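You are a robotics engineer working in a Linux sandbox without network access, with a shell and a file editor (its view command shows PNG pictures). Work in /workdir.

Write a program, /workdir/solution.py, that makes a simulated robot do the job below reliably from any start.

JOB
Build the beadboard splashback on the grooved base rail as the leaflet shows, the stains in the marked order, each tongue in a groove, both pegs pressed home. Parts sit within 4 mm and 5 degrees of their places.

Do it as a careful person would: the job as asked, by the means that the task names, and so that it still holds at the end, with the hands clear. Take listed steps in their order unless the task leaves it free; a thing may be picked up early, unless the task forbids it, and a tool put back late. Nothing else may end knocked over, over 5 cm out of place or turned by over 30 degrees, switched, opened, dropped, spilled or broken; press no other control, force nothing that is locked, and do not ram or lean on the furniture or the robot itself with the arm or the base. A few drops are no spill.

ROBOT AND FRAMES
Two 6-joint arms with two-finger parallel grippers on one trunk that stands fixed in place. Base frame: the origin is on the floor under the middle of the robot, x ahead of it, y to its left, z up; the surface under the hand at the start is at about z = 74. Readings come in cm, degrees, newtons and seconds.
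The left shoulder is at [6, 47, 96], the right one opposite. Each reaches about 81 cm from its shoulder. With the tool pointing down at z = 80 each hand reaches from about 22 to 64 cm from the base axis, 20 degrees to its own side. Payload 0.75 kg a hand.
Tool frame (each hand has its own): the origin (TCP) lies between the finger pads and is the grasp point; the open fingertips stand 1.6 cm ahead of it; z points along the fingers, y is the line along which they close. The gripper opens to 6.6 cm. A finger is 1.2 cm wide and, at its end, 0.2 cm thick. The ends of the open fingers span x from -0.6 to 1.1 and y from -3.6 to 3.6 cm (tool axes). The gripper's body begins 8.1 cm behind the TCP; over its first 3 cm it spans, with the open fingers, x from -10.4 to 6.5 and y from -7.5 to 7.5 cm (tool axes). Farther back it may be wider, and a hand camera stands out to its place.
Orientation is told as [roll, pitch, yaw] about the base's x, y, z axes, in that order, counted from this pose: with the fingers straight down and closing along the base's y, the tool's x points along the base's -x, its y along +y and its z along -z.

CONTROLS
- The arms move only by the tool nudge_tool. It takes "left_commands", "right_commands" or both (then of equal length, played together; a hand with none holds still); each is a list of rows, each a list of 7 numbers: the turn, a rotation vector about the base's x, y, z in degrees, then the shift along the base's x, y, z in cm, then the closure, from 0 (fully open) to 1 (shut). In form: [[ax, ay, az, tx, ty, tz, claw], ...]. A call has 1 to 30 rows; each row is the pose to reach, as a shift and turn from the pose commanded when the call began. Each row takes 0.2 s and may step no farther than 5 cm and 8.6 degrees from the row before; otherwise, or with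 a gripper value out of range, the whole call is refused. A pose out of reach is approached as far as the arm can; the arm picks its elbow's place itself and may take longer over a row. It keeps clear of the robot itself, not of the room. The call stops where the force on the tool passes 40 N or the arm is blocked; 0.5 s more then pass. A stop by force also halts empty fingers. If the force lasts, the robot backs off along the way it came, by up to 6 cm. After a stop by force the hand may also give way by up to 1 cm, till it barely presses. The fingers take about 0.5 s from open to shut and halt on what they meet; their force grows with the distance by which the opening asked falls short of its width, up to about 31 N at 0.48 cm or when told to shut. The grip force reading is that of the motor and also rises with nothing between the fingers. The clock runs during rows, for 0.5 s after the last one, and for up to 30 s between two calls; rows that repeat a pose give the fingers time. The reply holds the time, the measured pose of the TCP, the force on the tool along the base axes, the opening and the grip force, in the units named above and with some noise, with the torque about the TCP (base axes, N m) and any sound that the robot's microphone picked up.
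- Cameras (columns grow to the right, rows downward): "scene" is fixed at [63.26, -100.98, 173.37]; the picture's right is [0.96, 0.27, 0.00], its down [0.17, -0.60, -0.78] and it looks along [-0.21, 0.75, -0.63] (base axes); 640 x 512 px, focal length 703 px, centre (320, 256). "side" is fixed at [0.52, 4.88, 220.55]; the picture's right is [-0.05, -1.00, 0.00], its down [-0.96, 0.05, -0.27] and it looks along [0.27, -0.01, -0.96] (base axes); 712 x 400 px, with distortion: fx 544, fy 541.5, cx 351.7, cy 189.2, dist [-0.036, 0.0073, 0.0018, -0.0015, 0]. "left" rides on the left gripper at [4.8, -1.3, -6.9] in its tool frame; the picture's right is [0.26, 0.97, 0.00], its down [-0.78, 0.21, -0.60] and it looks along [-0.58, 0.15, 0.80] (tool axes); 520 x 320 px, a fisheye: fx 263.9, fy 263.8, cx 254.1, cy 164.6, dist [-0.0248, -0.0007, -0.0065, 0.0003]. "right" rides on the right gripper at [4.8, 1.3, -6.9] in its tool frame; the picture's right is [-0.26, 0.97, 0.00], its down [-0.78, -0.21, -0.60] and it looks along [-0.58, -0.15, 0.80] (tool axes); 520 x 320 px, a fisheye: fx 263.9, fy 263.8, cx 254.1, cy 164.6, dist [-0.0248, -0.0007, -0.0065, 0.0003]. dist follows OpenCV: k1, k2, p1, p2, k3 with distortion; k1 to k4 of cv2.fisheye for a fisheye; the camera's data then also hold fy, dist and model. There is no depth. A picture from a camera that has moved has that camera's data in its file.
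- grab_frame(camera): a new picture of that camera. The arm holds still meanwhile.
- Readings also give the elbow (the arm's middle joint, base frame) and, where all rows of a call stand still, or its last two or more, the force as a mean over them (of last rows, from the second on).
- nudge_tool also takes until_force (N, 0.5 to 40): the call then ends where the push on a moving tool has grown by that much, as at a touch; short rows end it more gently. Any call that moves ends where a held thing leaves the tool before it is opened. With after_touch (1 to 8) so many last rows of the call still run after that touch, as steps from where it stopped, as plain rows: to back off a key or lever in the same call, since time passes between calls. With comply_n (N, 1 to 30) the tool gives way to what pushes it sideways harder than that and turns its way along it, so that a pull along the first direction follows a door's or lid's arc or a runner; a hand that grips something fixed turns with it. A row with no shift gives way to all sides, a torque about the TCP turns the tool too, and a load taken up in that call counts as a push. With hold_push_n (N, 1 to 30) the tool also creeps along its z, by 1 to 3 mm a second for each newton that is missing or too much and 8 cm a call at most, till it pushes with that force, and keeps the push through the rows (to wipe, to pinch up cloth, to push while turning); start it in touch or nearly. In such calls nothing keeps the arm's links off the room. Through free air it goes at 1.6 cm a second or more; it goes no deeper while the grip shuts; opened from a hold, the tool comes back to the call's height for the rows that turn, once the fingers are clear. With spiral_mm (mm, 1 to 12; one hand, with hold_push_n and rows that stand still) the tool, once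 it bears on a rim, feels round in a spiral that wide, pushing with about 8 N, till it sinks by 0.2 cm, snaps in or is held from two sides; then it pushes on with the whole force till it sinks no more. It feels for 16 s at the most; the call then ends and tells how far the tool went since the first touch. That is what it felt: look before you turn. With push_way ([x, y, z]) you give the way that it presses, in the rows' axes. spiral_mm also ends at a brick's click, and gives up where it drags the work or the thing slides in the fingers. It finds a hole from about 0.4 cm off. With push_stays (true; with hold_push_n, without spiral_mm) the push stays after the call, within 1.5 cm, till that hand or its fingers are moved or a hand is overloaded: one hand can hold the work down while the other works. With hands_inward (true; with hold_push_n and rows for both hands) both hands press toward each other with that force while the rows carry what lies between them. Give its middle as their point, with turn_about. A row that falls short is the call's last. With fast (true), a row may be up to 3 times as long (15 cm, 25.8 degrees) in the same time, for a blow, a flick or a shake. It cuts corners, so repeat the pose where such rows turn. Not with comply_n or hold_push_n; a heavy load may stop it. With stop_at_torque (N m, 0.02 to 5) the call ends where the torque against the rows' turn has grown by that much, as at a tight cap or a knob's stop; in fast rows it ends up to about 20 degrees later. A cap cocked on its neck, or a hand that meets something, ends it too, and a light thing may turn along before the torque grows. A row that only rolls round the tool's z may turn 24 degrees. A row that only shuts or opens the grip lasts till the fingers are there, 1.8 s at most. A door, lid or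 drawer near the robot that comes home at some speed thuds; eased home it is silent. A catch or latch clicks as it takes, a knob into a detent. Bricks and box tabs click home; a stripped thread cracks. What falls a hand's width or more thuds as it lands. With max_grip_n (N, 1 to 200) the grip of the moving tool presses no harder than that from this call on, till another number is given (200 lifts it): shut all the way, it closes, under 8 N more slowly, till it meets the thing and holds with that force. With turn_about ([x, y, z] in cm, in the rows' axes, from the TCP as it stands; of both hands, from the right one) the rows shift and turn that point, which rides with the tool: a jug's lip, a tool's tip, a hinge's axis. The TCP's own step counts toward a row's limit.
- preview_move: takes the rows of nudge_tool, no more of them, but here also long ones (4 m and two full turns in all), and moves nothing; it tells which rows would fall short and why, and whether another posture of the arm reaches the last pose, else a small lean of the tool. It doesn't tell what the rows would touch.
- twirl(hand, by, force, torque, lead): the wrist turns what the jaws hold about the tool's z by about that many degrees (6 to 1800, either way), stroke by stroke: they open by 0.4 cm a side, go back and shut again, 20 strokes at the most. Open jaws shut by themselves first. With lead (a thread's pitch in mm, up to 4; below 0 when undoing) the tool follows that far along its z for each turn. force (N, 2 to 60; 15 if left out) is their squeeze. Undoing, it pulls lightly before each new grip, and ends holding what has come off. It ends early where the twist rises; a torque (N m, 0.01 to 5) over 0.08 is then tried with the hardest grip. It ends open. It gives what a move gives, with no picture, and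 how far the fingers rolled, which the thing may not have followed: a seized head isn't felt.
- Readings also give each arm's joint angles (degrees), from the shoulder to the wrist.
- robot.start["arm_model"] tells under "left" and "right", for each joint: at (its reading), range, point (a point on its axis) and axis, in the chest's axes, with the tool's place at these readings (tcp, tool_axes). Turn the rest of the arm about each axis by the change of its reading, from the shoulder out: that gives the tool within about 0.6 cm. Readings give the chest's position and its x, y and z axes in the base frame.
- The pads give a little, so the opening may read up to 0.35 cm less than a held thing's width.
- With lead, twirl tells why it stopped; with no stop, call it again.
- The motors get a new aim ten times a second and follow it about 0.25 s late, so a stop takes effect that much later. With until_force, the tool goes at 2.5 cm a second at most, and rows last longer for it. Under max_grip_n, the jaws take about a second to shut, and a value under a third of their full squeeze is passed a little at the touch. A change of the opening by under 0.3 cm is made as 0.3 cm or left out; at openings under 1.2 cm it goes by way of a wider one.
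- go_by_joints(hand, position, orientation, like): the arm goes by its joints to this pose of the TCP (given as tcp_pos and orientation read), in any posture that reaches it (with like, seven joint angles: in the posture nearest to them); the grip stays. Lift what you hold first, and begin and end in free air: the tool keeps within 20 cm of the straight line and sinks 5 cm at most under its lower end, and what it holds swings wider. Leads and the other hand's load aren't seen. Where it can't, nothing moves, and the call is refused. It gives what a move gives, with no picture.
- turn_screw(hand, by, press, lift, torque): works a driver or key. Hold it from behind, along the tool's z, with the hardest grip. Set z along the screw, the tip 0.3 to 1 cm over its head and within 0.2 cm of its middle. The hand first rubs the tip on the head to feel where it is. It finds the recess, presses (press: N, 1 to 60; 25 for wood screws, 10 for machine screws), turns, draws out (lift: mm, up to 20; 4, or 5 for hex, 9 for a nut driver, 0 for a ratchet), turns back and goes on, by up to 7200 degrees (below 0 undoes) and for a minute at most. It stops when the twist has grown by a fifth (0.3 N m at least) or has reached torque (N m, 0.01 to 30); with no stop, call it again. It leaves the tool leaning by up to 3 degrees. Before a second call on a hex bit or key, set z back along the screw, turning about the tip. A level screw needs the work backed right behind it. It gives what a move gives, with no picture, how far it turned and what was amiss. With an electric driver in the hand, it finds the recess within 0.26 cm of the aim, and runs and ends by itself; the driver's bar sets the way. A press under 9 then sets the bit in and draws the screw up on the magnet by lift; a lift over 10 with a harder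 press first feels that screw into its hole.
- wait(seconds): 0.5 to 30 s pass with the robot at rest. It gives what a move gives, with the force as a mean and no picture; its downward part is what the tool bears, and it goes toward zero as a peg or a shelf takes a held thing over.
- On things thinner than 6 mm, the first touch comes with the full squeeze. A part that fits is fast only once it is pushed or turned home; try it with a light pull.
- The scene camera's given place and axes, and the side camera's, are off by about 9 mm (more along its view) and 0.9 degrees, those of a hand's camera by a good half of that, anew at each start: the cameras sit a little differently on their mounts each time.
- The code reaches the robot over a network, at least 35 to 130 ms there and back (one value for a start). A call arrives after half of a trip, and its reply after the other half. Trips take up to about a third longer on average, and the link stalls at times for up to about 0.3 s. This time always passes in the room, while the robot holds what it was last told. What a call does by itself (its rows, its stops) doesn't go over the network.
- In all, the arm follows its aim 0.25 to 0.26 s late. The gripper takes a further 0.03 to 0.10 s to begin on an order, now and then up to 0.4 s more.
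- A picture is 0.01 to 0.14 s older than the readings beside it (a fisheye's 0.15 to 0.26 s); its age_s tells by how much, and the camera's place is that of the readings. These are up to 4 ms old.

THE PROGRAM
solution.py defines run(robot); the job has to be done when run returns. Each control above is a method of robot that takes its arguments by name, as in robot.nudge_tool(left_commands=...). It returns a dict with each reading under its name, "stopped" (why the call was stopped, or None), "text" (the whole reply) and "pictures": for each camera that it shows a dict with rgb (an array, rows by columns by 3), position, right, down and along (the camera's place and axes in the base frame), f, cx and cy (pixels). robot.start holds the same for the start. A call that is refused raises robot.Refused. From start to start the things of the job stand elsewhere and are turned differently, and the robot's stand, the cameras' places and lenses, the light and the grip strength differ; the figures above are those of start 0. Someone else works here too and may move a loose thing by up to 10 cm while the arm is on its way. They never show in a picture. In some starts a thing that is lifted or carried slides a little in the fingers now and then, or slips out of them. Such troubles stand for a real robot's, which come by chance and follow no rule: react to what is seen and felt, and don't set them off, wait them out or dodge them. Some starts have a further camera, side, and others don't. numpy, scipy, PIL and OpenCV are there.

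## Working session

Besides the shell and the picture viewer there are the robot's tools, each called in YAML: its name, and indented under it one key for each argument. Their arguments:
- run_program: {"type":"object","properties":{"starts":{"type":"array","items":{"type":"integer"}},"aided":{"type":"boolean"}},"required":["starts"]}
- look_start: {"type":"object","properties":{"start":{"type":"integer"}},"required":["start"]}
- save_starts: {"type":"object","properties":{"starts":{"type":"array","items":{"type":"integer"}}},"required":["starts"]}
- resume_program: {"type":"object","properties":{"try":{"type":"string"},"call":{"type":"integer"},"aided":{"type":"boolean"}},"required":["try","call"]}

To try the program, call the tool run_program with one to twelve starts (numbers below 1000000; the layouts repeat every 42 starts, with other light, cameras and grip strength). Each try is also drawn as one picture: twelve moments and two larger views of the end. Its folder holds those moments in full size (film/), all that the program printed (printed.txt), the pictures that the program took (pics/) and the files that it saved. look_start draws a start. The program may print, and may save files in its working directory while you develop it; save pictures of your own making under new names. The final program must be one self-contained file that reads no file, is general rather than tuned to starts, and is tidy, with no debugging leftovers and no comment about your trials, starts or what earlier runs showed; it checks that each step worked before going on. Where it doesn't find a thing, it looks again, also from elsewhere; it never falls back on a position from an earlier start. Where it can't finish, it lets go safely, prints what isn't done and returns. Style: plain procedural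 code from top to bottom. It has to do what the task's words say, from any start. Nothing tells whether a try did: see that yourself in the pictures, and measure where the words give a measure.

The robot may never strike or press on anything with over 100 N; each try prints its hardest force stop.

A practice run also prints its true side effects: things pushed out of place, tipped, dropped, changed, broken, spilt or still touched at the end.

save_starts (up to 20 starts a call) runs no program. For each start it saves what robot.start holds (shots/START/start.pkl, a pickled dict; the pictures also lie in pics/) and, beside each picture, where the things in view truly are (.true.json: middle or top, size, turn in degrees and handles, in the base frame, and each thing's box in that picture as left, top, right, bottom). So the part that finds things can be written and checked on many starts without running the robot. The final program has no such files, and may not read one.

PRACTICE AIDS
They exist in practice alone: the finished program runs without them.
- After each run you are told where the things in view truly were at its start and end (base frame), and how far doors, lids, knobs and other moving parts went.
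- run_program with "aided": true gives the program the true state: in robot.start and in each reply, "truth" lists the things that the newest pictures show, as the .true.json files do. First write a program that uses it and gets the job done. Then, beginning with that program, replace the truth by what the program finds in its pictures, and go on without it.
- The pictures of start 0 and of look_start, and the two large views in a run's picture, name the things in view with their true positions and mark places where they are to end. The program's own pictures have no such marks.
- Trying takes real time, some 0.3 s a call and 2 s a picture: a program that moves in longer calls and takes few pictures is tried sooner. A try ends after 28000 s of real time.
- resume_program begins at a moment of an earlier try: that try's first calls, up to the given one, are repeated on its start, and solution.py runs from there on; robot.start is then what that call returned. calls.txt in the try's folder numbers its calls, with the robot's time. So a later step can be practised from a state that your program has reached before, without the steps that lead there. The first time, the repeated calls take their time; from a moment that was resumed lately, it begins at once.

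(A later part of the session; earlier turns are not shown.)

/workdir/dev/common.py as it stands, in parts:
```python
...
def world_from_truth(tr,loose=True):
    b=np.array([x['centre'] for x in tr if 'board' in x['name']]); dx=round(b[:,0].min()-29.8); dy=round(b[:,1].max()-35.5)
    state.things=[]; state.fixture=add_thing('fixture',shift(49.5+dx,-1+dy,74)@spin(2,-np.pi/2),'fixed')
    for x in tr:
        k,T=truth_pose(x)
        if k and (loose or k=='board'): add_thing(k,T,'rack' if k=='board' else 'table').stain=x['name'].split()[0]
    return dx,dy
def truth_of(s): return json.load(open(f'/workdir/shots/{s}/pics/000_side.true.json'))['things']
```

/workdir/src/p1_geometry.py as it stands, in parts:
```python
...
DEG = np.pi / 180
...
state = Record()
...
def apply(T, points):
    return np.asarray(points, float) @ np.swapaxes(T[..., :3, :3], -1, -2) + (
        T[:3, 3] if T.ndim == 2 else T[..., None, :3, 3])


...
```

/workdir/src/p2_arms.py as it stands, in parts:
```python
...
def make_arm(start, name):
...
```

```bash
cd /workdir; cat src/p4_vision.py src/p5_calib.py src/p6_find.py
```

```text
# ---------------------------------------------------------------- pictures

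def project(lens, points):
    """Pixels of points given in the camera's frame."""
    x, y, z = points[..., 0], points[..., 1], points[..., 2]
    k = lens.get("dist")
    if lens.get("model") == "fisheye":
        radius = np.hypot(x, y) + 1e-9
        angle = np.minimum(np.arctan2(radius, z), 1.5)
        scale = angle * np.polyval([*k[3::-1], 1], angle ** 2) / radius
        x, y = x * scale, y * scale
    else:
        x, y = x / np.maximum(z, 1), y / np.maximum(z, 1)
        if k is not None:
            r2 = np.minimum(x * x + y * y, 2)
            scale = np.polyval([k[4], k[1], k[0], 1], r2)
            x, y = (x * scale + 2 * k[2] * x * y + k[3] * (r2 + 2 * x * x),
                    y * scale + 2 * k[3] * x * y + k[2] * (r2 + 2 * y * y))
    return np.stack([lens["f"] * x + lens["cx"], lens.get("fy", lens["f"]) * y + lens["cy"]], -1)


def pixels(shot, points):
    return project(shot.lens, (points - shot.T[:3, 3]) @ shot.T[:3, :3])


def sample(image, uv):
    """Bilinear values of a picture at pixels uv; zero outside it."""
    flat = uv.reshape(-1, 2).astype(np.float32)
    padded = np.pad(flat, ((0, 512 - len(flat) % 512), (0, 0))).reshape(-1, 512, 2)
    values = cv2.remap(image, padded, None, cv2.INTER_LINEAR).reshape((-1,) + image.shape[2:])
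    return values[:len(flat)].reshape(uv.shape[:-1] + image.shape[2:])


def grey_gains(rgb):
    """Channel gains that make the picture's commonest tint, that of the table, neutral."""
    small = cv2.resize(rgb.astype(np.float32), None, fx=0.25, fy=0.25, interpolation=cv2.INTER_AREA).reshape(-1, 3)
    small = small[(small.min(1) > 35) & (small.max(1) < 170)]
    tints = np.log(small[:, [0, 2]] / small[:, [1]])
    centre = np.zeros(2)
    for width in (0.12, 0.08, 0.05, 0.04, 0.03, 0.03):
        weights = np.exp(-((tints - centre) ** 2).sum(1) / (2 * width ** 2)) + 1e-9
        centre = weights @ tints / weights.sum()
    return np.exp([-centre[0], 0, -centre[1]]).astype(np.float32)


def make_shot(picture, gains):
    """A picture with its camera's pose, colour features for edges, and how much each pixel looks like wood."""
    turn = Rotation.from_matrix(np.array([picture["right"], picture["down"], picture["along"]]).T).as_matrix()
    rgb = picture["rgb"].astype(np.float32) * gains
    soft = cv2.GaussianBlur(rgb, (0, 0), 1.0)
    warmth = (soft[..., 0] - soft[..., 2]) / (soft.sum(2) + 40)
    mix = np.array([[1 / 3, 1 / 3, 1 / 3], [1.5, 0, -1.5], [-0.5, 1, -0.5]], np.float32)
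    usable = np.zeros(warmth.shape, np.uint8)
    usable[3:-3, 3:-3] = 1
    if picture.get("model") == "fisheye":
        rows, columns = np.indices(warmth.shape)
        usable[np.hypot(columns - picture["cx"], rows - picture["cy"]) > 0.96 * picture["f"]] = 0
    return Record(lens={k: v for k, v in picture.items() if k != "rgb"}, T=pose(turn, picture["position"]),
                  rgb=soft, features=cv2.GaussianBlur(rgb, (0, 0), 0.6) @ mix.T,
                  wood=np.clip((warmth - 0.02) / 0.05, 0, 1), usable=usable)


def solids(things):
    """All boxes of these things: inverse poses, centres, half sizes."""
    boxes = [(inv(t.T), box.mean(0), (box[1] - box[0]) / 2) for t in things for box in t.shape.boxes]
    return [np.array(column) for column in zip(*boxes)]


def first_hit(origin, rays, things):
    """How far along each ray (in lengths of the ray) the first of the things is met; infinite if none."""
    if not things:
        return np.full(len(rays), np.inf)
    inverses, centres, halves = solids(things)
    start = (inverses[:, :3, :3] @ origin + inverses[:, :3, 3] - centres)[..., None]
    way = inverses[:, :3, :3] @ rays.T + 1e-9
    middle, half = -start / way, halves[..., None] / abs(way)
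    near, far = (middle - half).max(1), (middle + half).min(1)
    return np.where((near < far) & (near > 0), near, np.inf).min(0)


def in_view(shot, points):
    uv = pixels(shot, points)
    return (sample(shot.usable, uv) > 0) & ((points - shot.T[:3, 3]) @ shot.T[:3, 2] > 1)


def outline(shot, thing):
    """The visible points of a thing's outline: place, pixel, outward normal, whether the table is behind, weight."""
    eye = shot.T[:3, 3]
    S = thing.shape.samples @ thing.T[:3, :3].T
    S[:, 0] += thing.T[:3, 3]
    facing = np.einsum("nij,nj->ni", S[:, 2:], eye - S[:, 0]) > 0
    S = S[facing[:, 0] != facing[:, 1]]
    S = S[in_view(shot, S[:, 0])]
    points, runs = S[:, 0], S[:, 1]
    outward = unit(np.cross(runs, points - eye))
    outward *= np.sign((outward * (S[:, 2] + S[:, 3])).sum(1))[:, None]
    uv = pixels(shot, points)
    along = (pixels(shot, points + 0.1 * runs) - uv) * 10
    normals = unit(along[:, ::-1] * [1, -1])
    normals *= np.sign(((pixels(shot, points + 0.05 * outward) - uv) * normals).sum(1))[:, None]
    distance = norm(points - eye, axis=1)
    others = [t for t in state.things if t is not thing] + [thing]
    clear = first_hit(eye, points + 0.07 * unit(S[:, 2] + S[:, 3]) - eye, others) > 1 - 0.02 / distance
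    clear &= norm(along, axis=1) * distance / shot.lens["f"] > 0.15 * norm(runs, axis=1)
    beside = points + outward * (2.5 * distance / shot.lens["f"])[:, None] - eye
    clear &= np.isinf(first_hit(eye, beside, [thing])) | (thing.kind == "fixture")
    ground = apply(inv(state.fixture.T), eye + beside * ((TABLE - eye[2]) / np.minimum(beside[:, 2], -1e-6))[:, None])
    plain = np.isinf(first_hit(eye, beside, others)) & (abs(ground[:, 0]) < 48) & (abs(ground[:, 1] + 2) < 24)
    weights = np.minimum(norm(along, axis=1) / 4, 1)
    return points[clear], uv[clear], normals[clear], plain[clear], weights[clear]


def edge_profiles(shot, uv, normals, plain, offsets):
    """Along each normal: the picture's gradient, and how much it looks like a thing's outline (0 to 1)."""
    line = uv[:, None] + offsets[None, :, None] * normals[:, None]
    across, along = normals[:, None], normals[:, None, ::-1] * [1, -1]
    change = sum(sample(shot.features, line - across / 2 + k * along) -
                 sample(shot.features, line + across / 2 + k * along) for k in (-0.8, 0.8)) / 2
    gradient = norm(change, axis=2)
    step = np.clip(1.6 * (sample(shot.wood, line - 2.5 * across) - sample(shot.wood, line + 2.5 * across)), 0, 1)
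    likeness = gradient ** 2 / (gradient ** 2 + 50) * np.where(plain[:, None], step, 0.3 + 0.5 * step)
    return gradient, likeness * sample(shot.usable, line)


def edge_rows(shot, points, uv, normals, centre):
    """How far each outline point moves along its normal, in pixels, for a small shift and turn about centre."""
    slope = np.stack([((pixels(shot, points + 0.01 * e) - uv) * normals).sum(1) / 0.01 for e in np.eye(3)], 1)
    return np.c_[slope, np.cross(points - centre, slope)]


def best_guess(rows, likeness, weights, offsets, mean, covariance):
    """The shift and turn, drawn about mean, that lays the outline best on the edges."""
    random = np.random.default_rng(len(rows))
    step = offsets[1] - offsets[0]
    centre, spread, stiffness = mean, covariance, inv(covariance)
    for _ in range(7):
        blur = max(1.0, 0.25 * np.sqrt(np.mean(((rows @ spread) * rows).sum(1))))
        table = cv2.GaussianBlur(likeness.astype(np.float32), (0, 0), blur / step, sigmaY=0.01,
                                 borderType=cv2.BORDER_CONSTANT) * (weights * blur)[:, None]
        guesses = centre + random.normal(size=(700, 6)) @ np.linalg.cholesky(spread).T
        columns = np.clip(np.rint((guesses @ rows.T - offsets[0]) / step), 0, len(offsets) - 1).astype(int)
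        scores = table[np.arange(len(rows)), columns].sum(1)
        scores -= 0.004 * weights.sum() * (((guesses - mean) @ stiffness) * (guesses - mean)).sum(1)
        best = guesses[np.argsort(-scores)[:35]]
        centre, spread = best.mean(0), 0.9 * np.cov(best.T) + 0.1 * spread
    return centre


def fit_outline(shots, thing, mover, covariance):
    """Moves mover (the thing, or the shot's camera) until the thing's outline lies on the pictures' edges.

    Returns the share of the outline that found an edge, its length, and the normal equations of the edges.
    """
    sign = 1 if mover is thing else -1
    expected, stiffness = mover.T.copy(), inv(covariance)
    result = Record(share=0.0, length=0.0, H=np.zeros((6, 6)), g=np.zeros(6))
    for stage, reach in enumerate((None, None, 4.0, 2.5, 2.0)):
        seen = [(shot, *outline(shot, thing)) for shot in shots]
        seen = [entry for entry in seen if len(entry[1])]
        if sum(len(entry[1]) for entry in seen) < 8:
            return result
        rows = sign * np.concatenate([edge_rows(s, P, uv, n, mover.T[:3, 3]) for s, P, uv, n, _, _ in seen])
        weights = np.concatenate([entry[5] for entry in seen])
        if reach is None:
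            spread = covariance * (1.0, 0.15)[stage]
            doubt = np.sqrt(np.mean(((rows @ spread) * rows).sum(1)))
            if doubt < 1.2:
                continue
            offsets = np.linspace(-1, 1, 81) * min(3.5 * doubt + 3, 70)
        else:
            offsets = np.arange(-reach - 0.5, reach + 0.6, 0.5)
        profiles = [edge_profiles(s, uv, n, plain, offsets) for s, _, uv, n, plain, _ in seen]
        gradient, likeness = (np.concatenate(column) for column in zip(*profiles))
        if reach is None:
            mover.T = nudged(mover.T, best_guess(rows, likeness, weights, offsets, np.zeros(6), spread))
            continue
        peaks = (gradient[:, 1:-1] >= gradient[:, :-2]) & (gradient[:, 1:-1] > gradient[:, 2:])
        merit = peaks * likeness[:, 1:-1] * np.sqrt(gradient[:, 1:-1]) * np.exp(-(offsets[1:-1] / reach) ** 2)
        index, column = np.arange(len(rows)), merit.argmax(1) + 1
        before, peak, after = (gradient[index, column + k] for k in (-1, 0, 1))
        found = offsets[column] + np.clip(0.25 * (before - after) / np.minimum(before - 2 * peak + after, -1e-6), -1, 1)
        trust = likeness[index, column] * (merit.max(1) > 0)
        move, away = np.zeros(6), gap(mover.T, expected)
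        for _ in range(5):
            misses = rows @ move - found
            pull = weights * trust / (1 + (misses / (0.3 * reach)) ** 2) ** 2 / 0.7 ** 2
            result.H = rows.T @ (rows * pull[:, None])
            move -= np.linalg.solve(result.H + stiffness, rows.T @ (pull * misses) + stiffness @ (away + move))
        mover.T = nudged(mover.T, move)
        misses = rows @ move - found
        result.g = rows.T @ (pull * misses)
        result.length = weights.sum()
        result.share = weights[(abs(misses) < 1) & (trust > 0.12)].sum() / result.length
    return result


def spread_of(T, shifts, turns):
    """Covariance in the base's axes from standard deviations (cm, degrees) along the axes of T."""
    axes = np.kron(np.eye(2), T[:3, :3])
    return axes @ np.diag(np.r_[shifts, np.multiply(turns, DEG)] ** 2) @ axes.T


# ---------------------------------------------------------------- where the hands truly are
# Each arm has a list of corrections, fitted to its camera's pictures of the rail and the racks:
# base (6), camera mount (6), and for each joint an offset, a give under gravity and two waves.

CORRECTION_DOUBT = np.r_[1.6, 1.6, 0.4, np.array([0.3, 0.3, 1.2]) * DEG, 0.35, 0.35, 0.6, np.full(3, 0.25 * DEG),
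                         np.array([1, 1.5, 1.5, 2, 2, 2]) * DEG, np.array([0.01, 0.15, 0.15, 1, 1, 0.01]) * DEG,
                         np.full(12, 0.4 * DEG)]
PICTURE_NOISE = np.diag(np.r_[np.full(3, 0.04), np.full(3, 0.09 * DEG)] ** 2)


def joint_errors(arm, u, corrections):
    offset, give, sine, cosine = corrections[12:].reshape(4, 6)
    return offset + give * gravity_torque(arm, u) + sine * np.sin(u) + cosine * np.cos(u)


def base_error(arm, corrections):
    return shift(*arm.shoulder) @ twist(corrections[:6]) @ shift(*-arm.shoulder)


def true_links(arm, u, corrections=None):
    corrections = arm.corrections if corrections is None else corrections
    base = base_error(arm, corrections)
    return [base @ frame for frame in links(arm, u + joint_errors(arm, u, corrections))]


def tool_pose(arm):
    return true_links(arm, arm.joints)[-1]


def camera_mount(arm, corrections=None):
    return arm.mount @ twist((arm.corrections if corrections is None else corrections)[6:12])


def solve(arm, T):
    """Joint readings at which the tool is truly at T."""
    goal = joints_for(arm, inv(base_error(arm, arm.corrections)) @ T)
    return goal - joint_errors(arm, goal - joint_errors(arm, goal, arm.corrections), arm.corrections)


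def camera_slopes(arm, u):
    """Camera poses for an array of joint readings, and their change with each correction."""
    def cameras(corrections):
        return true_links(arm, u, corrections)[-1] @ camera_mount(arm, corrections)

    now = cameras(arm.corrections)
    moved = np.stack([cameras(arm.corrections + 1e-5 * e) for e in np.eye(len(arm.corrections))], 1)
    turn = moved[..., :3, :3] @ np.swapaxes(now[:, None, :3, :3], -1, -2)
    slopes = np.concatenate([moved[..., :3, 3] - now[:, None, :3, 3], turn[..., [2, 0, 1], [1, 2, 0]]], -1)
    return now, np.swapaxes(slopes, 1, 2) / 1e-5


def calibrate(arm):
    """Fits the arm's corrections to all its sightings so far."""
    for _ in range(3 if len(arm.sightings) < 6 else 1):
        H = np.diag(CORRECTION_DOUBT ** -2.0)
        g = H @ arm.corrections
        H[6:12, 6:12] += arm.finger_fit.H
        g[6:12] += arm.finger_fit.H @ (arm.corrections[6:12] - arm.finger_fit.mount)
        poses, slopes = camera_slopes(arm, np.array([s.joints for s in arm.sightings]))
        for sighting, T, J in zip(arm.sightings, poses, slopes):
            miss = gap(T, sighting.T)
            weight = 1 if sighting is arm.sightings[-1] else 1 / (1 + miss @ sighting.H @ miss / 60)
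            H += weight * J.T @ sighting.H @ J
            g += weight * J.T @ (sighting.H @ miss + sighting.g)
        arm.covariance = inv(H)
        arm.corrections = arm.corrections - arm.covariance @ g


def register(arm, shot):
    """Finds the camera's true pose from the rail and the racks, and learns from it."""
    poses, slopes = camera_slopes(arm, arm.joints[None])
    shot.T = poses[0]
    fit = fit_outline([shot], state.fixture, shot, slopes[0] @ arm.covariance @ slopes[0].T + 2 * PICTURE_NOISE)
    shot.share = fit.share
    if fit.share < 0.45 or fit.length < 25:
        shot.T = poses[0]
        return False
    soften = inv(np.eye(6) + fit.H @ PICTURE_NOISE)
    arm.sightings.append(Record(joints=arm.joints, T=shot.T, H=soften @ fit.H, g=soften @ fit.g))
    calibrate(arm)
    return True


FINGER_LINES = [((0.87, 0.24, 1.6), (1.7, 1.96, -2.5), np.linspace(0.06, 0.85, 24)),
                ((0.6, 0, 1.6), (-0.11, 0, 1.6), np.linspace(0.25, 0.75, 5)),
                ((-0.11, 0, 1.6), (-1.58, 0.41, -2.5), np.linspace(0.06, 0.95, 24))]


def fit_fingers(arm, shots):
    """Finds how the camera sits on the hand from the dark, open fingers in its pictures."""
    grey = np.mean([shot.features[..., 0] for shot in shots], 0)
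    light = np.mean([np.log(shot.features[..., 0] + 25) for shot in shots], 0)
    view = Record(lens=shots[0].lens, T=arm.mount)
    lines = np.array([(np.add(a, f * np.subtract(b, a)), np.subtract(b, a), (0.2, 0.65, -0.45))
                      for a, b, fractions in FINGER_LINES for f in fractions])
    lines[:, [0, 2], 1] += OPENING / 2
    points, runs, middles = np.concatenate([lines, lines * [1, -1, 1]]).transpose(1, 0, 2)

    def seen():
        uv = pixels(view, points)
        normals = unit((pixels(view, points + 0.01 * runs) - uv)[:, ::-1] * [1, -1])
        return uv, normals * np.sign(((uv - pixels(view, middles)) * normals).sum(1))[:, None]

    steps = np.arange(-1.3, 1.31, 0.1)
    guesses = grid(steps, steps, np.arange(-2, 2.1, 0.2))
    uv, normals = project(view.lens, apply(inv(view.T), points) - guesses[:, None]), seen()[1]
    soft = cv2.GaussianBlur(light, (0, 0), 1.2)
    inside, outside = sample(soft, uv - 2.5 * normals), sample(soft, uv + 2.5 * normals)
    scores = (np.clip(outside - inside, -0.3, 0.3) * (inside > 1) * (outside > 1)).sum(1)
    mount = np.r_[guesses[np.argmax(scores - 0.3 * (guesses ** 2).sum(1))], 0, 0, 0]
    stiffness = np.diag(CORRECTION_DOUBT[6:12] ** -2.0)
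    for reach in (6, 4, 3, 2, 2, 2):
        view.T = arm.mount @ twist(mount)
        uv, normals = seen()
        offsets = np.arange(-reach - 1, reach + 1.1, 0.5)
        line = uv[:, None] + offsets[None, :, None] * normals[:, None]
        rise, slope = (sample(im, line[:, 2:]) - sample(im, line[:, :-2]) for im in (light, grey))
        index, column = np.arange(len(uv)), rise[:, 1:-1].argmax(1) + 1
        before, peak, after = (slope[index, column + k] for k in (-1, 0, 1))
        found = offsets[column + 1] + np.clip(0.25 * (before - after) / np.minimum(before - 2 * peak + after, -1e-6), -1, 1)
        rows = -edge_rows(view, points, uv, normals, view.T[:3, 3]) @ np.kron(np.eye(2), view.T[:3, :3])
        pull = np.clip(rise[index, column] / 0.1, 0, 1) ** 2 * (uv[:, 1] < len(grey) - 8)
        pull = pull / (1 + (found / (0.4 * reach)) ** 2) ** 2
        H = rows.T @ (rows * pull[:, None])
        mount = mount + np.linalg.solve(H + stiffness, rows.T @ (pull * found) - stiffness @ mount)
    H = inv(np.eye(6) + H @ np.diag(np.r_[np.full(3, 0.04), np.full(3, 0.3 * DEG)] ** 2)) @ H
    return Record(mount=mount, H=H, share=np.mean(abs(found) < 1))


def begin_calibration(arm, picture):
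    arm.gains = grey_gains(picture["rgb"])
    arm.mount = inv(links(arm, arm.joints)[-1]) @ make_shot(picture, arm.gains).T
    arm.corrections = np.zeros(len(CORRECTION_DOUBT))
    arm.covariance = np.diag(CORRECTION_DOUBT ** 2)
    arm.finger_fit = Record(mount=np.zeros(6), H=np.zeros((6, 6)))
    arm.sightings = []


FINGER_SECTIONS = ((1.7, (-0.3, 0.95), (0, 0.3)), (-2.5, (-1.65, 1.8), (0, 2.05)),
                   (-3.6, (-2.3, 2.3), (-0.2, 3.6)), (-5.5, (-3.6, 2.8), (-0.2, 4.2)), (-8, (-6, 2), (-0.2, 5)))


def mask_fingers(arm, shot):
    """Marks the pixels that the hand's own fingers cover as unusable."""
    into_camera = inv(camera_mount(arm))
    cover = np.zeros_like(shot.usable)
    for side in (-1, 1):
        rings = [grid(xs, side * (arm.width / 2 + np.array(ys)), [z]) for z, xs, ys in FINGER_SECTIONS]
        for a, b in zip(rings, rings[1:]):
            corners = np.concatenate([a + (b - a) * f for f in (0, 0.33, 0.67, 1)])
            uv = project(shot.lens, apply(into_camera, corners)).round().astype(np.int32)
            cv2.fillConvexPoly(cover, cv2.convexHull(uv), 1)
    shot.usable[cv2.dilate(cover, np.ones((7, 7), np.uint8)) > 0] = 0


# ---------------------------------------------------------------- finding things

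def place_fixture(T):
    """Enters the rail and the racks, with a board in each slot of the racks, at T."""
    state.things = []
    state.fixture = add_thing("fixture", T, "fixed")
    for x, y in RACK_SLOTS:
        add_thing("board", in_panel(x, y, 8.5), "rack")


def find_fixture(shots):
    """Finds the rail and the racks in the pictures of the fixed cameras."""
    middle = shift(52, 0, TABLE) @ spin(2, -np.pi / 2)
    place_fixture(middle)
    tops = np.concatenate([grid(np.arange(a[0] + 1, b[0], 1.7), np.arange(a[1] + 0.8, b[1], 1.4), [b[2]])
                           for a, b in SHAPES["fixture"].boxes])
    around = grid(np.arange(-46, 46.1, 1.7), np.arange(-25, 9.1, 1.7), [0])
    apart = np.min([np.maximum(a - around, around - b)[:, :2].max(1) for a, b in SHAPES["fixture"].boxes], 0)
    around = around[(apart > 0.8) & (apart < 5)]
    probes = []
    for shot in shots:
        eye = shot.T[:3, 3]
        bare = around[np.isinf(first_hit(eye, apply(middle, around) - eye, state.things))]
        probes.append((shot, cv2.GaussianBlur(shot.wood, (0, 0), 1.5), np.r_[tops, bare],
                       np.r_[np.full(len(tops), 1 / len(tops)), np.full(len(bare), -1 / len(bare))]))
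    best = np.zeros(3)
    for steps in ((np.arange(-20, 21, 2), np.arange(-24, 25, 2), np.arange(-15, 16, 5)),
                  (np.arange(-2, 2.1, 0.5), np.arange(-2, 2.1, 0.5), np.arange(-4, 4.1, 1))):
        guesses = best + grid(*steps)
        poses = middle @ spin(2, guesses[:, 2] * DEG)
        poses[:, :2, 3] += guesses[:, :2]
        scores = np.concatenate([sum(sample(wood, pixels(shot, apply(part, points))) @ signs
                                     for shot, wood, points, signs in probes)
                                 for part in np.array_split(poses, 16)])
        best = guesses[scores.argmax()]
    place_fixture(poses[scores.argmax()])
    fit = fit_outline(shots[:1], state.fixture, state.fixture, spread_of(middle, (0.7, 0.7, 0.001), (0.001, 0.001, 1.5)))
    place_fixture(state.fixture.T)
    return scores.max() / len(shots), fit.share
```

```bash
cd /workdir; cat dev/common.py dev/exp3.py dev/t11.py dev/sheet.py
```

```text
import pickle,json,time,sys,glob
sys.path.insert(0,'/workdir/dev')
from sheet import sheet
for f in sorted(glob.glob('/workdir/src/p*.py')): exec(compile(open(f).read(),f,'exec'))
np.set_printoptions(precision=2,suppress=True,linewidth=200)
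D6=np.r_[1,1,1,1/DEG,1/DEG,1/DEG]
def drawn(shot,things,sc=1.5,mask=False):
    im=np.clip(shot.rgb[...,::-1],0,255).astype(np.uint8)
    if mask: im[shot.usable==0,0]=120
    im=cv2.resize(im,None,fx=sc,fy=sc,interpolation=cv2.INTER_CUBIC)
    for t in things:
        P,uv,n,plain,w=outline(shot,t)
        for u,s in zip(uv,plain): cv2.circle(im,tuple(int(x) for x in ((u+.5)*sc-.5)*16),10,(0,255,0) if s else (255,80,0),-1,cv2.LINE_AA,4)
    return im
def truth_pose(x):
    n=x['name']; a=x['yaw']*DEG; c=x['centre']
    if 'board' in n: return 'board',shift(*c)@spin(2,a)
    if 'post' in n: return n,shift(*c)@spin(2,a)@spin(0,np.pi/2)@shift(-.2*(n[0]=='t'))
    if 'cap' in n: return 'cap',shift(*c)@spin(2,a)
    if 'peg' in n: return 'peg',shift(*c)@spin(2,a)@spin(0,np.pi/2)
    return None,None
def world_from_truth(tr,loose=True):
    b=np.array([x['centre'] for x in tr if 'board' in x['name']]); dx=round(b[:,0].min()-29.8); dy=round(b[:,1].max()-35.5)
    state.things=[]; state.fixture=add_thing('fixture',shift(49.5+dx,-1+dy,74)@spin(2,-np.pi/2),'fixed')
    for x in tr:
        k,T=truth_pose(x)
        if k and (loose or k=='board'): add_thing(k,T,'rack' if k=='board' else 'table').stain=x['name'].split()[0]
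    return dx,dy
def truth_of(s): return json.load(open(f'/workdir/shots/{s}/pics/000_side.true.json'))['things']
import pickle,time
LOG=[];PICS=[]
def send(arm,U,tag,**kw):
    C=links(arm,arm.command)[-1]; rows=[]
    for u in U:
        v=gap(links(arm,u)[-1],C); rows.append([float(x) for x in np.r_[v[3:]/DEG,v[:3],arm.claw]])
    r=state.robot.nudge_tool(**{arm.name+'_commands':rows},**kw); arm.command=U[-1]; take_reading(arm,r)
    LOG.append(dict(h=arm.name,tag=tag,U=np.array(U),u=arm.joints,w=arm.wrench,t=r['t'],text=r['text'],stopped=r['stopped'],raw=r[arm.name+'_joint angles']))
    if r['stopped']: print(tag,r['stopped'])
    return r
def jline(arm,a,b,ease=True):
    for n in range(1,80):
        s=np.arange(n+1)/n
        if ease and n>2: s=.5*s+.5*(1-np.cos(np.pi*s))/2
        U=a+(b-a)*s[:,None]; T=links(arm,U)[-1]; g=np.array([gap(T[i+1],T[i]) for i in range(n)])
        if norm(g[:,:3],axis=1).max()<3.5 and norm(g[:,3:],axis=1).max()<7.5*DEG: return U[1:]
def go(arm,u,tag):
    U=jline(arm,arm.command,u)
    for k in range(0,len(U),30): send(arm,U[k:k+30],tag if k+30>=len(U) else 'part')

SAG=np.array([0,-.15,-.17,-.55,-.45,0])*DEG
def band(a,u):
    g=gravity_torque(a,u); f=np.array([.25,.2,.45,.12,.12,.28])*DEG+np.array([0,.075,0,0,0,0])*DEG*abs(g); return np.stack([SAG*g-f,SAG*g+f],-2)
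def step(a,U,tag,hold):
    u0=a.joints.copy(); d=U[-1]-u0; B=band(a,U)+a.trim; s=(d>0).astype(int); j=np.arange(6)
    lag=np.where(abs(d)>.04*DEG,B[:,s,j],a.command-u0); C=U+lag
    C=np.r_[C,np.repeat(C[-1:],hold,0)]
    for k in range(0,len(C),30): send(a,C[k:k+30],tag)
    obs=a.command-a.joints-band(a,a.joints); mv=a.joints-u0
    a.trim[1]=np.where(mv>.1*DEG,obs[1],np.maximum(a.trim[1],obs[1])); a.trim[0]=np.where(mv<-.1*DEG,obs[0],np.minimum(a.trim[0],obs[0]))

def run(robot):
    state.robot=robot; st=robot.start; np.set_printoptions(precision=1,suppress=True,linewidth=220,sign=' ',floatmode='fixed')
    a=make_arm(st,'left'); a.command=a.joints+band(a,a.joints).mean(0); a.trim=np.zeros((2,6))
    T=shift(50,20,100)@spin(0,-20*DEG)@spin(1,np.pi)@spin(2,-np.pi/2); u=joints_for(a,T); print(u/DEG)
    go(a,u,'big'); OUT=[]
    def seq(name,ds,hold=0):
        r0=np.array(LOG[-1]['raw']); o=[]
        for d in ds:
            send(a,np.repeat((a.command+d)[None],hold+1,0),name); o.append((np.array(LOG[-1]['raw'])-r0)[REAL_JOINTS]*a.signs)
        OUT.append((name,np.array(o).T))
    e=np.eye(6)*DEG
    seq('zero',[0*e[0]]*8)
    seq('J5',[.1*e[4]]*14+[-.1*e[4]]*14)
    seq('J4',[.1*e[3]]*14+[-.1*e[3]]*14)
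    seq('J3',[.15*e[2]]*14+[-.15*e[2]]*14)
    seq('J2',[.2*e[1]]*14+[-.2*e[1]]*14)
    seq('J1',[.1*e[0]]*14+[-.1*e[0]]*14)
    seq('J2 back and forth inside band',[.5*e[1],.4*e[1]]+[-.4*e[1],.4*e[1]]*5)
    seq('J5 back and forth',[-1*e[4],1*e[4]]*6)
    pickle.dump(OUT,open('data.pkl','wb'))
exec(open('/workdir/dev/common.py').read())
OUT={}
for s in(1,2):
    st,P,L,_=pickle.load(open(f'/workdir/runs/007_start{s}/data.pkl','rb'))
    world_from_truth(st['truth'],False); state.fixture.T=nudged(state.fixture.T,np.zeros(6))
    for h in('left','right'):
        a=make_arm(st,h); begin_calibration(a,st['pictures'][h]); t0=time.time()
        pics=[(st['pictures'][h],a.joints)]+[(p[1],p[2]) for p in P if p[0]==h]
        shots=[make_shot(p,a.gains) for p,u in pics]
        a.finger_fit=fit_fingers(a,shots[:6]); a.corrections[6:12]=a.finger_fit.mount
        print(s,h,a.gains,'fing',a.finger_fit.mount*D6,a.finger_fit.share,fit_fingers(a,shots[6:12]).mount*D6,time.time()-t0); t0=time.time(); E=[]
        for sh,(p,u) in zip(shots,pics):
            a.joints=u; mask_fingers(a,sh); pred=tool_pose(a)@camera_mount(a); ok=register(a,sh); E.append(np.r_[gap(sh.T,pred)*D6,sh.share])
        E=np.array(E); print(E[:6]); print(' later rms',np.sqrt((E[12:,:6]**2).mean(0)),E[:,6],(time.time()-t0)/len(E))
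        print(' fit rms',np.std([gap(true_links(a,x.joints)[-1]@camera_mount(a),x.T)*D6 for x in a.sightings],0))
        c=a.corrections; print(c[:6]*D6,c[6:12]*D6); print(c[12:].reshape(4,6)/DEG)
        OUT[s,h]=(a,shots)
        if s==1 and h=='left': sheet([drawn(sh,[state.fixture],1.2,True) for sh in shots[:9]],range(9),'/workdir/v/m.png',3,1)
pickle.dump(OUT,open('/workdir/dev/cal.pkl','wb'))
import pickle,cv2,numpy as np,sys
def sheet(ims,names,out,cols=2,sc=2.0):
    o=[]
    for im,n in zip(ims,names):
        im=cv2.resize(im,None,fx=sc,fy=sc,interpolation=cv2.INTER_CUBIC)
        cv2.putText(im,str(n),(5,22),0,0.7,(0,255,255),2); o.append(im)
    H=max(i.shape[0] for i in o);W=max(i.shape[1] for i in o)
    o=[cv2.copyMakeBorder(i,0,H-i.shape[0],0,W-i.shape[1],0) for i in o]
    while len(o)%cols: o.append(np.zeros_like(o[0]))
    cv2.imwrite(out,np.vstack([np.hstack(o[i:i+cols]) for i in range(0,len(o),cols)]))
if __name__=='__main__':
    P,L=pickle.load(open(sys.argv[1]+'/data.pkl','rb'))
    d={p[0]:p for p in P}; names=sys.argv[2].split(',')
    sheet([d[n][2]['rgb'][...,::-1].copy() for n in names],names,sys.argv[3] if len(sys.argv)>3 else '/workdir/v/m.png',int(sys.argv[4]) if len(sys.argv)>4 else 2,float(sys.argv[5]) if len(sys.argv)>5 else 1.8)
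```

```bash
cd /workdir; ls start0/pics runs/009_start3 runs/009_start3/* | head -60; cat shots/0/pics/000_side.true.json | head -c 5000
```

```text
runs/009_start3/calls.txt
runs/009_start3/data.pkl
runs/009_start3/film.png
runs/009_start3/printed.txt
runs/009_start3/solution.py

runs/009_start3:
calls.txt
data.pkl
film
film.png
pics
printed.txt
solution.py

runs/009_start3/film:
00_0s.png
01_11s.png
02_28s.png
03_39s.png
04_50s.png
05_61s.png
06_78s.png
07_89s.png
08_100s.png
09_112s.png
10_132s.png
11_141s.png

runs/009_start3/pics:
000_left.json
000_left.png
000_right.json
000_right.png
000_scene.json
000_scene.png
000_side.json
000_side.png

start0/pics:
000_left.json
000_left.png
000_right.json
000_right.png
000_scene.json
000_scene.png
000_side.json
000_side.png
{"time_s": 0.0, "things": [{"name": "bare pine board", "centre": [46.6, 33.1, 82.5], "size": [4.8, 1.2, 16.0], "yaw": -90.0, "tilt": 0, "foot_top_z": [74.5, 90.5], "box": [220, 159, 242, 174]}, {"name": "honey pine board", "centre": [29.8, -35.5, 82.5], "size": [4.8, 1.2, 16.0], "yaw": -90.0, "tilt": 0, "foot_top_z": [74.5, 90.5], "box": [483, 215, 500, 223]}, {"name": "bare pine board", "centre": [52.2, -35.5, 82.5], "size": [4.8, 1.2, 16.0], "yaw": -90.0, "tilt": 0, "foot_top_z": [74.5, 90.5], "box": [473, 123, 504, 147]}, {"name": "honey pine board", "centre": [29.8, 35.5, 82.5], "size": [4.8, 1.2, 16.0], "yaw": -90.0, "tilt": 0, "foot_top_z": [74.5, 90.5], "box": [212, 223, 241, 239]}, {"name": "walnut pine board", "centre": [41.0, 35.5, 82.5], "size": [4.8, 1.2, 16.0], "yaw": -90.0, "tilt": 0, "foot_top_z": [74.5, 90.5], "box": [210, 180, 224, 190]}, {"name": "walnut pine board", "centre": [46.6, -37.9, 82.5], "size": [4.8, 1.2, 16.0], "yaw": -90.0, "tilt": 0, "foot_top_z": [74.5, 90.5], "box": [485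, 143, 516, 165]}, {"name": "honey pine board", "centre": [35.4, -37.9, 82.5], "size": [4.8, 1.2, 16.0], "yaw": -90.0, "tilt": 0, "foot_top_z": [74.5, 90.5], "box": [497, 184, 522, 199]}, {"name": "bare pine board", "centre": [35.4, 33.1, 82.5], "size": [4.8, 1.2, 16.0], "yaw": -90.0, "tilt": 0, "foot_top_z": [74.5, 90.5], "box": [227, 202, 250, 218]}, {"name": "honey pine board", "centre": [52.2, 35.5, 82.5], "size": [4.8, 1.2, 16.0], "yaw": -90.0, "tilt": 0, "foot_top_z": [74.5, 90.5], "box": [211, 139, 240, 160]}, {"name": "bare pine board", "centre": [41.0, -35.5, 82.5], "size": [4.8, 1.2, 16.0], "yaw": -90.0, "tilt": 0, "foot_top_z": [74.5, 90.5], "box": [479, 164, 510, 184]}, {"name": "tongued post", "centre": [29.9, 18.7, 75.3], "size": [4.0, 2.6, 17.7], "yaw": 170.0, "tilt": 90, "foot_top_z": [74.0, 76.6], "box": [261, 222, 327, 243]}, {"name": "grooved post", "centre": [29.2, -17.0, 75.3], "size": [3.6, 2.6, 17.7], "yaw": -4.0, "tilt": 90, "foot_top_z": [74.0, 76.6], "box": [392, 220, 457, 236]}, {"name": "cap rail", "centre": [37.5, -1.0, 75.1], "size": [53.0, 3.6, 2.2], "yaw": -90.0, "tilt": 0, "foot_top_z": [74.0, 76.2], "box": [268, 193, 460, 215]}, {"name": "locking peg", "centre": [45.2, 6.7, 74.8], "size": [1.6, 1.6, 3.8], "yaw": -68.0, "tilt": 92, "foot_top_z": [73.8, 75.8], "box": [331, 171, 338, 184]}, {"name": "locking peg", "centre": [43.6, -13.2, 74.8], "size": [1.6, 1.6, 3.8], "yaw": 171.0, "tilt": 92, "foot_top_z": [73.8, 75.8]}, {"name": "leaflet", "centre": [74.0, -3.1, 87.3], "size": [42.0, 19.3, 26.5], "yaw": -110.0, "tilt": 0, "foot_top_z": [74.0, 100.5], "box": [286, -1, 452, 129]}]}
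```

View /workdir/start0/pics/000_scene.png

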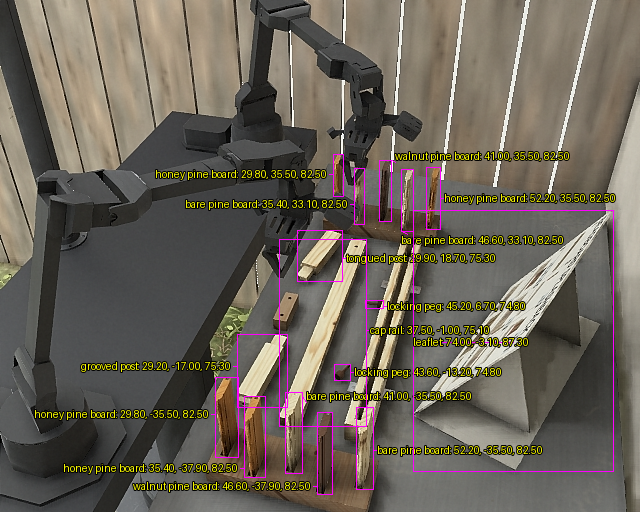

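View /workdir/start0/pics/000_side.png

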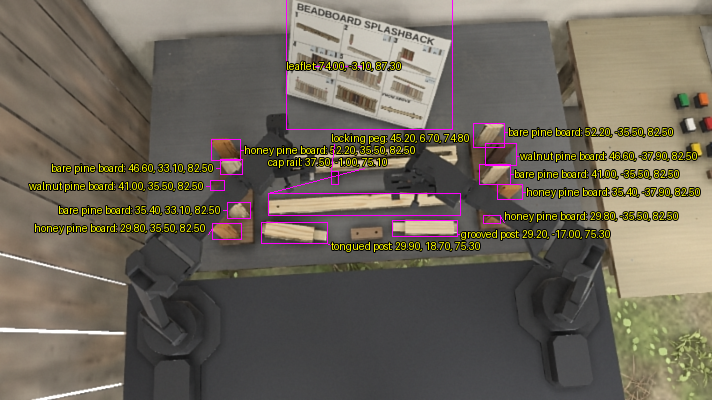

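```bash
cd /workdir; cat > dev/t13.py <<'EOF'
exec(open('/workdir/dev/common.py').read())
st=pickle.load(open('shots/0/start.pkl','rb'))
a=make_arm(st,'left'); print(a.upper,a.fore,a.hand,a.crank/DEG,a.shoulder,a.joints/DEG)
for s in range(42):
    tr=truth_of(s); dx,dy=world_from_truth(tr); F=inv(state.fixture.T)
    o=f'{s:2d} dx{dx:3d} dy{dy:4d} '
    for n in ('leaflet','tongued post','grooved post','cap rail','locking peg'):
        for x in tr:
            if x['name']==n:
                p=apply(F,x['centre']); o+=f"| {n[:2]} {p[0]:5.1f} {p[1]:5.1f} {((x['yaw']+90+180)%360-180):5.0f}"
    b=sorted([x for x in tr if 'board' in x['name']],key=lambda x:(x['centre'][1]<0,x['centre'][0]))
    print(o,''.join(x['name'][0] for x in b))
EOF
python3 dev/t13.py
python3 - <<'EOF'
import cv2,numpy as np
ims=[cv2.imread(f'/workdir/shots/{s}/pics/000_scene.png') for s in (0,6,15,30)]
ims=[cv2.resize(i,None,fx=1.25,fy=1.25) for i in ims]
cv2.imwrite('/workdir/v/m.png',np.vstack([np.hstack(ims[:2]),np.hstack(ims[2:])]))
EOF
```

```text
30.58482793804798 29.999028317597226 19.974068188528847 11.224979672617811 [ 6.   46.99 96.  ] [-42.75  16.17  81.54   0.04  83.43 -42.55]
 0 dx  0 dy   0 | le   2.1  24.5   -20| to -19.7 -19.6  -100| gr  16.0 -20.3    86| ca  -0.0 -12.0     0| lo  -7.7  -4.3    22| lo  12.2  -5.9   -99 hbwbhhhbwb
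 1 dx  5 dy   5 | to  -3.1 -15.3   -87| gr  17.1 -20.8    76| ca   2.4  -7.0     3| lo   3.6   4.5   174| lo -21.4 -18.2   -45 hbwbhhhbwb
 2 dx 10 dy -10 | to -19.5 -21.8  -103| gr  18.7 -16.7    89| ca  -2.5 -10.0    -2| lo   4.7   4.7   -53| lo   5.2  -3.9    72 hbwbhhhbwb
 3 dx  0 dy   0 | to -18.2 -20.6  -101| gr  17.0 -21.0    96| ca  -1.2 -12.6     2| lo   2.7  -5.8    90| lo  -5.5   7.4   -51 hbwbhhhbwb
 4 dx  0 dy  -5 | le -12.1  22.7   -14| to -19.6 -19.2   -86| gr  18.3 -22.3    93| ca   0.0 -12.0     0| lo  -7.1  -5.9    36| lo  -3.0 -17.2   136 hbwbhhhbwb
 5 dx  5 dy   5 | to -18.6 -22.8   -81| gr  14.2 -21.7    87| ca  -1.9 -13.1    -4| lo  -9.6   7.8    64| lo  26.1   5.5    89 hbwbhhhbwb
 6 dx  0 dy   0 | to -13.3 -16.6   -63| gr  19.9 -17.6   105| ca -13.7  11.1   171| lo -25.9  -9.0   -39| lo  19.4  12.3   -70 hbwbhhhbwb
 7 dx  5 dy   5 | to -19.0 -22.7   -93| gr  18.1 -23.5    83| ca  -2.1 -10.9     2| lo -13.4   9.1  -126| lo  20.7 -18.0  -111 hbwbhhhbwb
 8 dx  5 dy   5 | to -16.1 -23.3   -83| gr  15.2 -20.3    99| ca   1.3 -11.4     4| lo  -4.7  13.0   -92| lo   3.1   3.7  -146 hbwbhhhbwb
 9 dx  5 dy   5 | to -18.2 -24.3   -91| gr  15.7 -21.4    90| ca   4.3 -14.3    -3| lo  15.6 -26.0   -81| lo   0.3  -6.4   163 hbwbhhhbwb
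10 dx  5 dy -10 | to -16.0 -22.4   -94| gr  14.6 -19.5    95| ca   1.9 -10.5     4| lo  -5.7   8.9    52| lo  29.2 -18.7   -81 hbwbhhhbwb
11 dx  5 dy   5 | to -15.9 -17.2   -91| gr  18.5 -21.1   107| ca  -2.0  -8.4     5| lo -24.7   9.0   148| lo  -9.3   8.6   -74 hbwbhhhbwb
12 dx  5 dy  10 | to -19.8 -23.4   -95| gr  16.1 -21.0    90| ca   1.1 -13.5     3| lo  -2.5  -6.2  -133| lo  14.3 -25.6  -112 hbwbhhhbwb
13 dx  5 dy   5 | to -15.3 -23.5   -91| gr  18.2 -22.1    88| ca   1.2 -11.2    -8| lo   9.1  -3.3   179| lo  30.7 -23.4   113 hbwbhhhbwb
14 dx  5 dy   5 | to -18.8 -22.1   -97| gr  17.2 -16.8   102| ca  -3.9  -8.7    -2| lo  -2.1 -24.0   -79| lo  -6.3  11.9   -65 hbwbhhhbwb
15 dx  0 dy -10 | le   4.4  29.6     0| to -10.6 -10.9   -98| gr  15.3 -19.3    98| ca  14.0  14.1     5| lo  21.7 -11.8  -166| lo   5.1 -10.3     8 hbwbhhhbwb
16 dx  5 dy   5 | to -18.8 -21.2  -101| gr  17.2 -24.1    96| ca   2.8 -10.9     1| lo -14.9  -5.5   -83| lo  10.1 -18.1  -138 hbwbhhhbwb
17 dx  5 dy   5 | le  -8.9  21.2    12| to -15.6 -23.0   -93| gr  15.5 -20.9    94| ca  -2.0 -14.2     2| lo  -9.1   3.3   112| lo -30.4 -25.2  -105 hbwbhhhbwb
18 dx  5 dy   5 | le  12.9  19.2     8| to -21.7 -21.5   -78| gr  17.1 -20.2    90| ca  -1.2 -11.6     4| lo  10.3  -4.2   -62| lo  11.5 -26.5  -159 hbwbhhhbwb
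19 dx  5 dy   5 | to -15.7 -24.4   -93| gr  17.2 -21.9    90| ca   1.5 -13.0     4| lo   0.2   4.6    73| lo -27.0  -5.5   -76 hbwbhhhbwb
20 dx 10 dy  10 | to -14.6 -21.1   -89| gr  17.1 -21.8    81| ca  -0.8 -14.4  -180| lo -28.0 -25.6  -125| lo -16.7  -8.2  -116 hbwbhhhbwb
21 dx  5 dy -10 | to -16.9 -18.9   -95| gr  20.4 -22.8   100| ca  -0.4 -10.6    -2| lo  -1.3 -17.0  -142| lo  22.9   8.0  -159 hbwbhhhbwb
22 dx  0 dy  -5 | to  -5.1 -11.0   -68| gr  14.9 -12.7    85| ca  16.4  12.6   172| lo -14.6   6.6   -49| lo -18.6 -18.2   135 hbwbhhhbwb
23 dx  0 dy  -5 | to -19.9 -22.7   -89| gr  13.4 -21.1    90| ca  -1.5 -14.2  -177| lo   9.0  -7.4   -98| lo   8.4   7.2  -114 hbwbhhhbwb
24 dx 10 dy   5 | to -17.1 -22.8   -90| gr  19.1 -22.8    77| ca  -1.6 -12.6    -4| lo -12.1   7.4   -17| lo  16.8  -6.2   -93 hbwbhhhbwb
25 dx  5 dy -10 | to -18.1 -23.7   -94| gr  16.4 -20.4    93| ca  -0.8 -12.5     1| lo   3.5   4.3  -147| lo  -8.2   6.2   -80 hbwbhhhbwb
26 dx  0 dy  10 | to -10.1  -8.3   -86| gr  14.4 -15.9    90| ca -12.0  12.6    -1| lo -22.5   3.9   -79| lo -16.8   3.8   -25 hbwbhhhbwb
27 dx  0 dy   5 | to -19.2 -20.1   -87| gr  16.4 -18.9   116| ca   1.8  -7.5    -3| lo -28.4 -12.4  -176| lo  -9.5  14.2    48 hbwbhhhbwb
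28 dx  5 dy  -5 | to -17.4 -22.8   -80| gr  16.0 -22.1    83| ca   0.5 -14.6    -3| lo  11.1   3.4  -124| lo   0.3  -7.0  -135 hbwbhhhbwb
29 dx  0 dy  -5 | to -15.7 -22.4   -90| gr  17.5 -22.0    90| ca  -2.0 -13.7     5| lo  -6.5  -5.7  -128| lo   7.0  11.0  -111 hbwbhhhbwb
30 dx  5 dy  -5 | to -15.9 -23.1   -81| gr  14.3 -17.3   117| ca  18.6  11.0     4| lo -16.4  -3.9  -127| lo -20.8  -9.6  -125 hbwbhhhbwb
31 dx  5 dy   5 | to -17.2 -22.3   -93| gr  15.4 -23.0    95| ca  -2.4 -14.9    -2| lo   0.1  10.0   175| lo  -2.2  -6.3   -84 hbwbhhhbwb
32 dx 10 dy  10 | to -19.5 -21.9   -85| gr  15.0 -24.5    89| ca   1.2 -10.9  -173| lo -18.9   8.9  -153| lo  -2.9 -25.4   -94 hbwbhhhbwb
33 dx  5 dy   0 | to -16.5 -21.3   -90| gr  20.3 -22.1    89| ca  -2.9  -8.4  -175| lo  11.4   9.2   -17| lo  26.8 -16.4   -40 hbwbhhhbwb
34 dx  5 dy   5 | to -16.7 -23.3   -95| gr  15.3 -23.3    88| ca   2.8 -13.2     5| lo -22.3  -5.7   108| lo  14.4  11.3   126 hbwbhhhbwb
35 dx  5 dy   5 | to -20.0 -23.2   -85| gr  14.8 -20.4    88| ca  -3.5 -13.7     1| lo  -9.7  -7.6  -156| lo  27.3 -23.8  -163 hbwbhhhbwb
36 dx  5 dy   5 | to -20.8 -19.4  -108| gr  17.7 -23.2    94| ca   1.4 -10.1    -2| lo   5.4   6.9  -161| lo  15.5   7.4   -95 hbwbhhhbwb
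37 dx  5 dy   5 | to -16.9 -22.2   -99| gr  20.4 -20.3   100| ca   1.0 -10.7     2| lo -28.5  -8.2    90| lo   7.6 -16.8   152 hbwbhhhbwb
38 dx  5 dy   5 | to -21.6 -23.1   -87| gr  19.3 -21.5    94| ca   1.3 -10.8   -10| lo  -4.0   3.5    73| lo  -9.9   3.7    92 hbwbhhhbwb
39 dx  5 dy  -5 | to -18.6 -22.4   -77| gr  16.4 -19.8    90| ca   2.5  -9.9   172| lo  -1.8 -26.3   172| lo  21.0 -25.7  -153 hbwbhhhbwb
40 dx  5 dy   5 | to -19.8 -24.2   -93| gr  18.5 -23.4    97| ca  -0.4 -14.3     3| lo -24.0  -7.1   -79| lo   3.5  -6.8    49 hbwbhhhbwb
41 dx  0 dy  10 | to -18.9 -18.0   -63| gr  17.9 -14.1    78| ca -13.2  12.1   176| lo -24.8  -8.3  -150| lo  -8.5   5.1   107 hbwbhhhbwb
```

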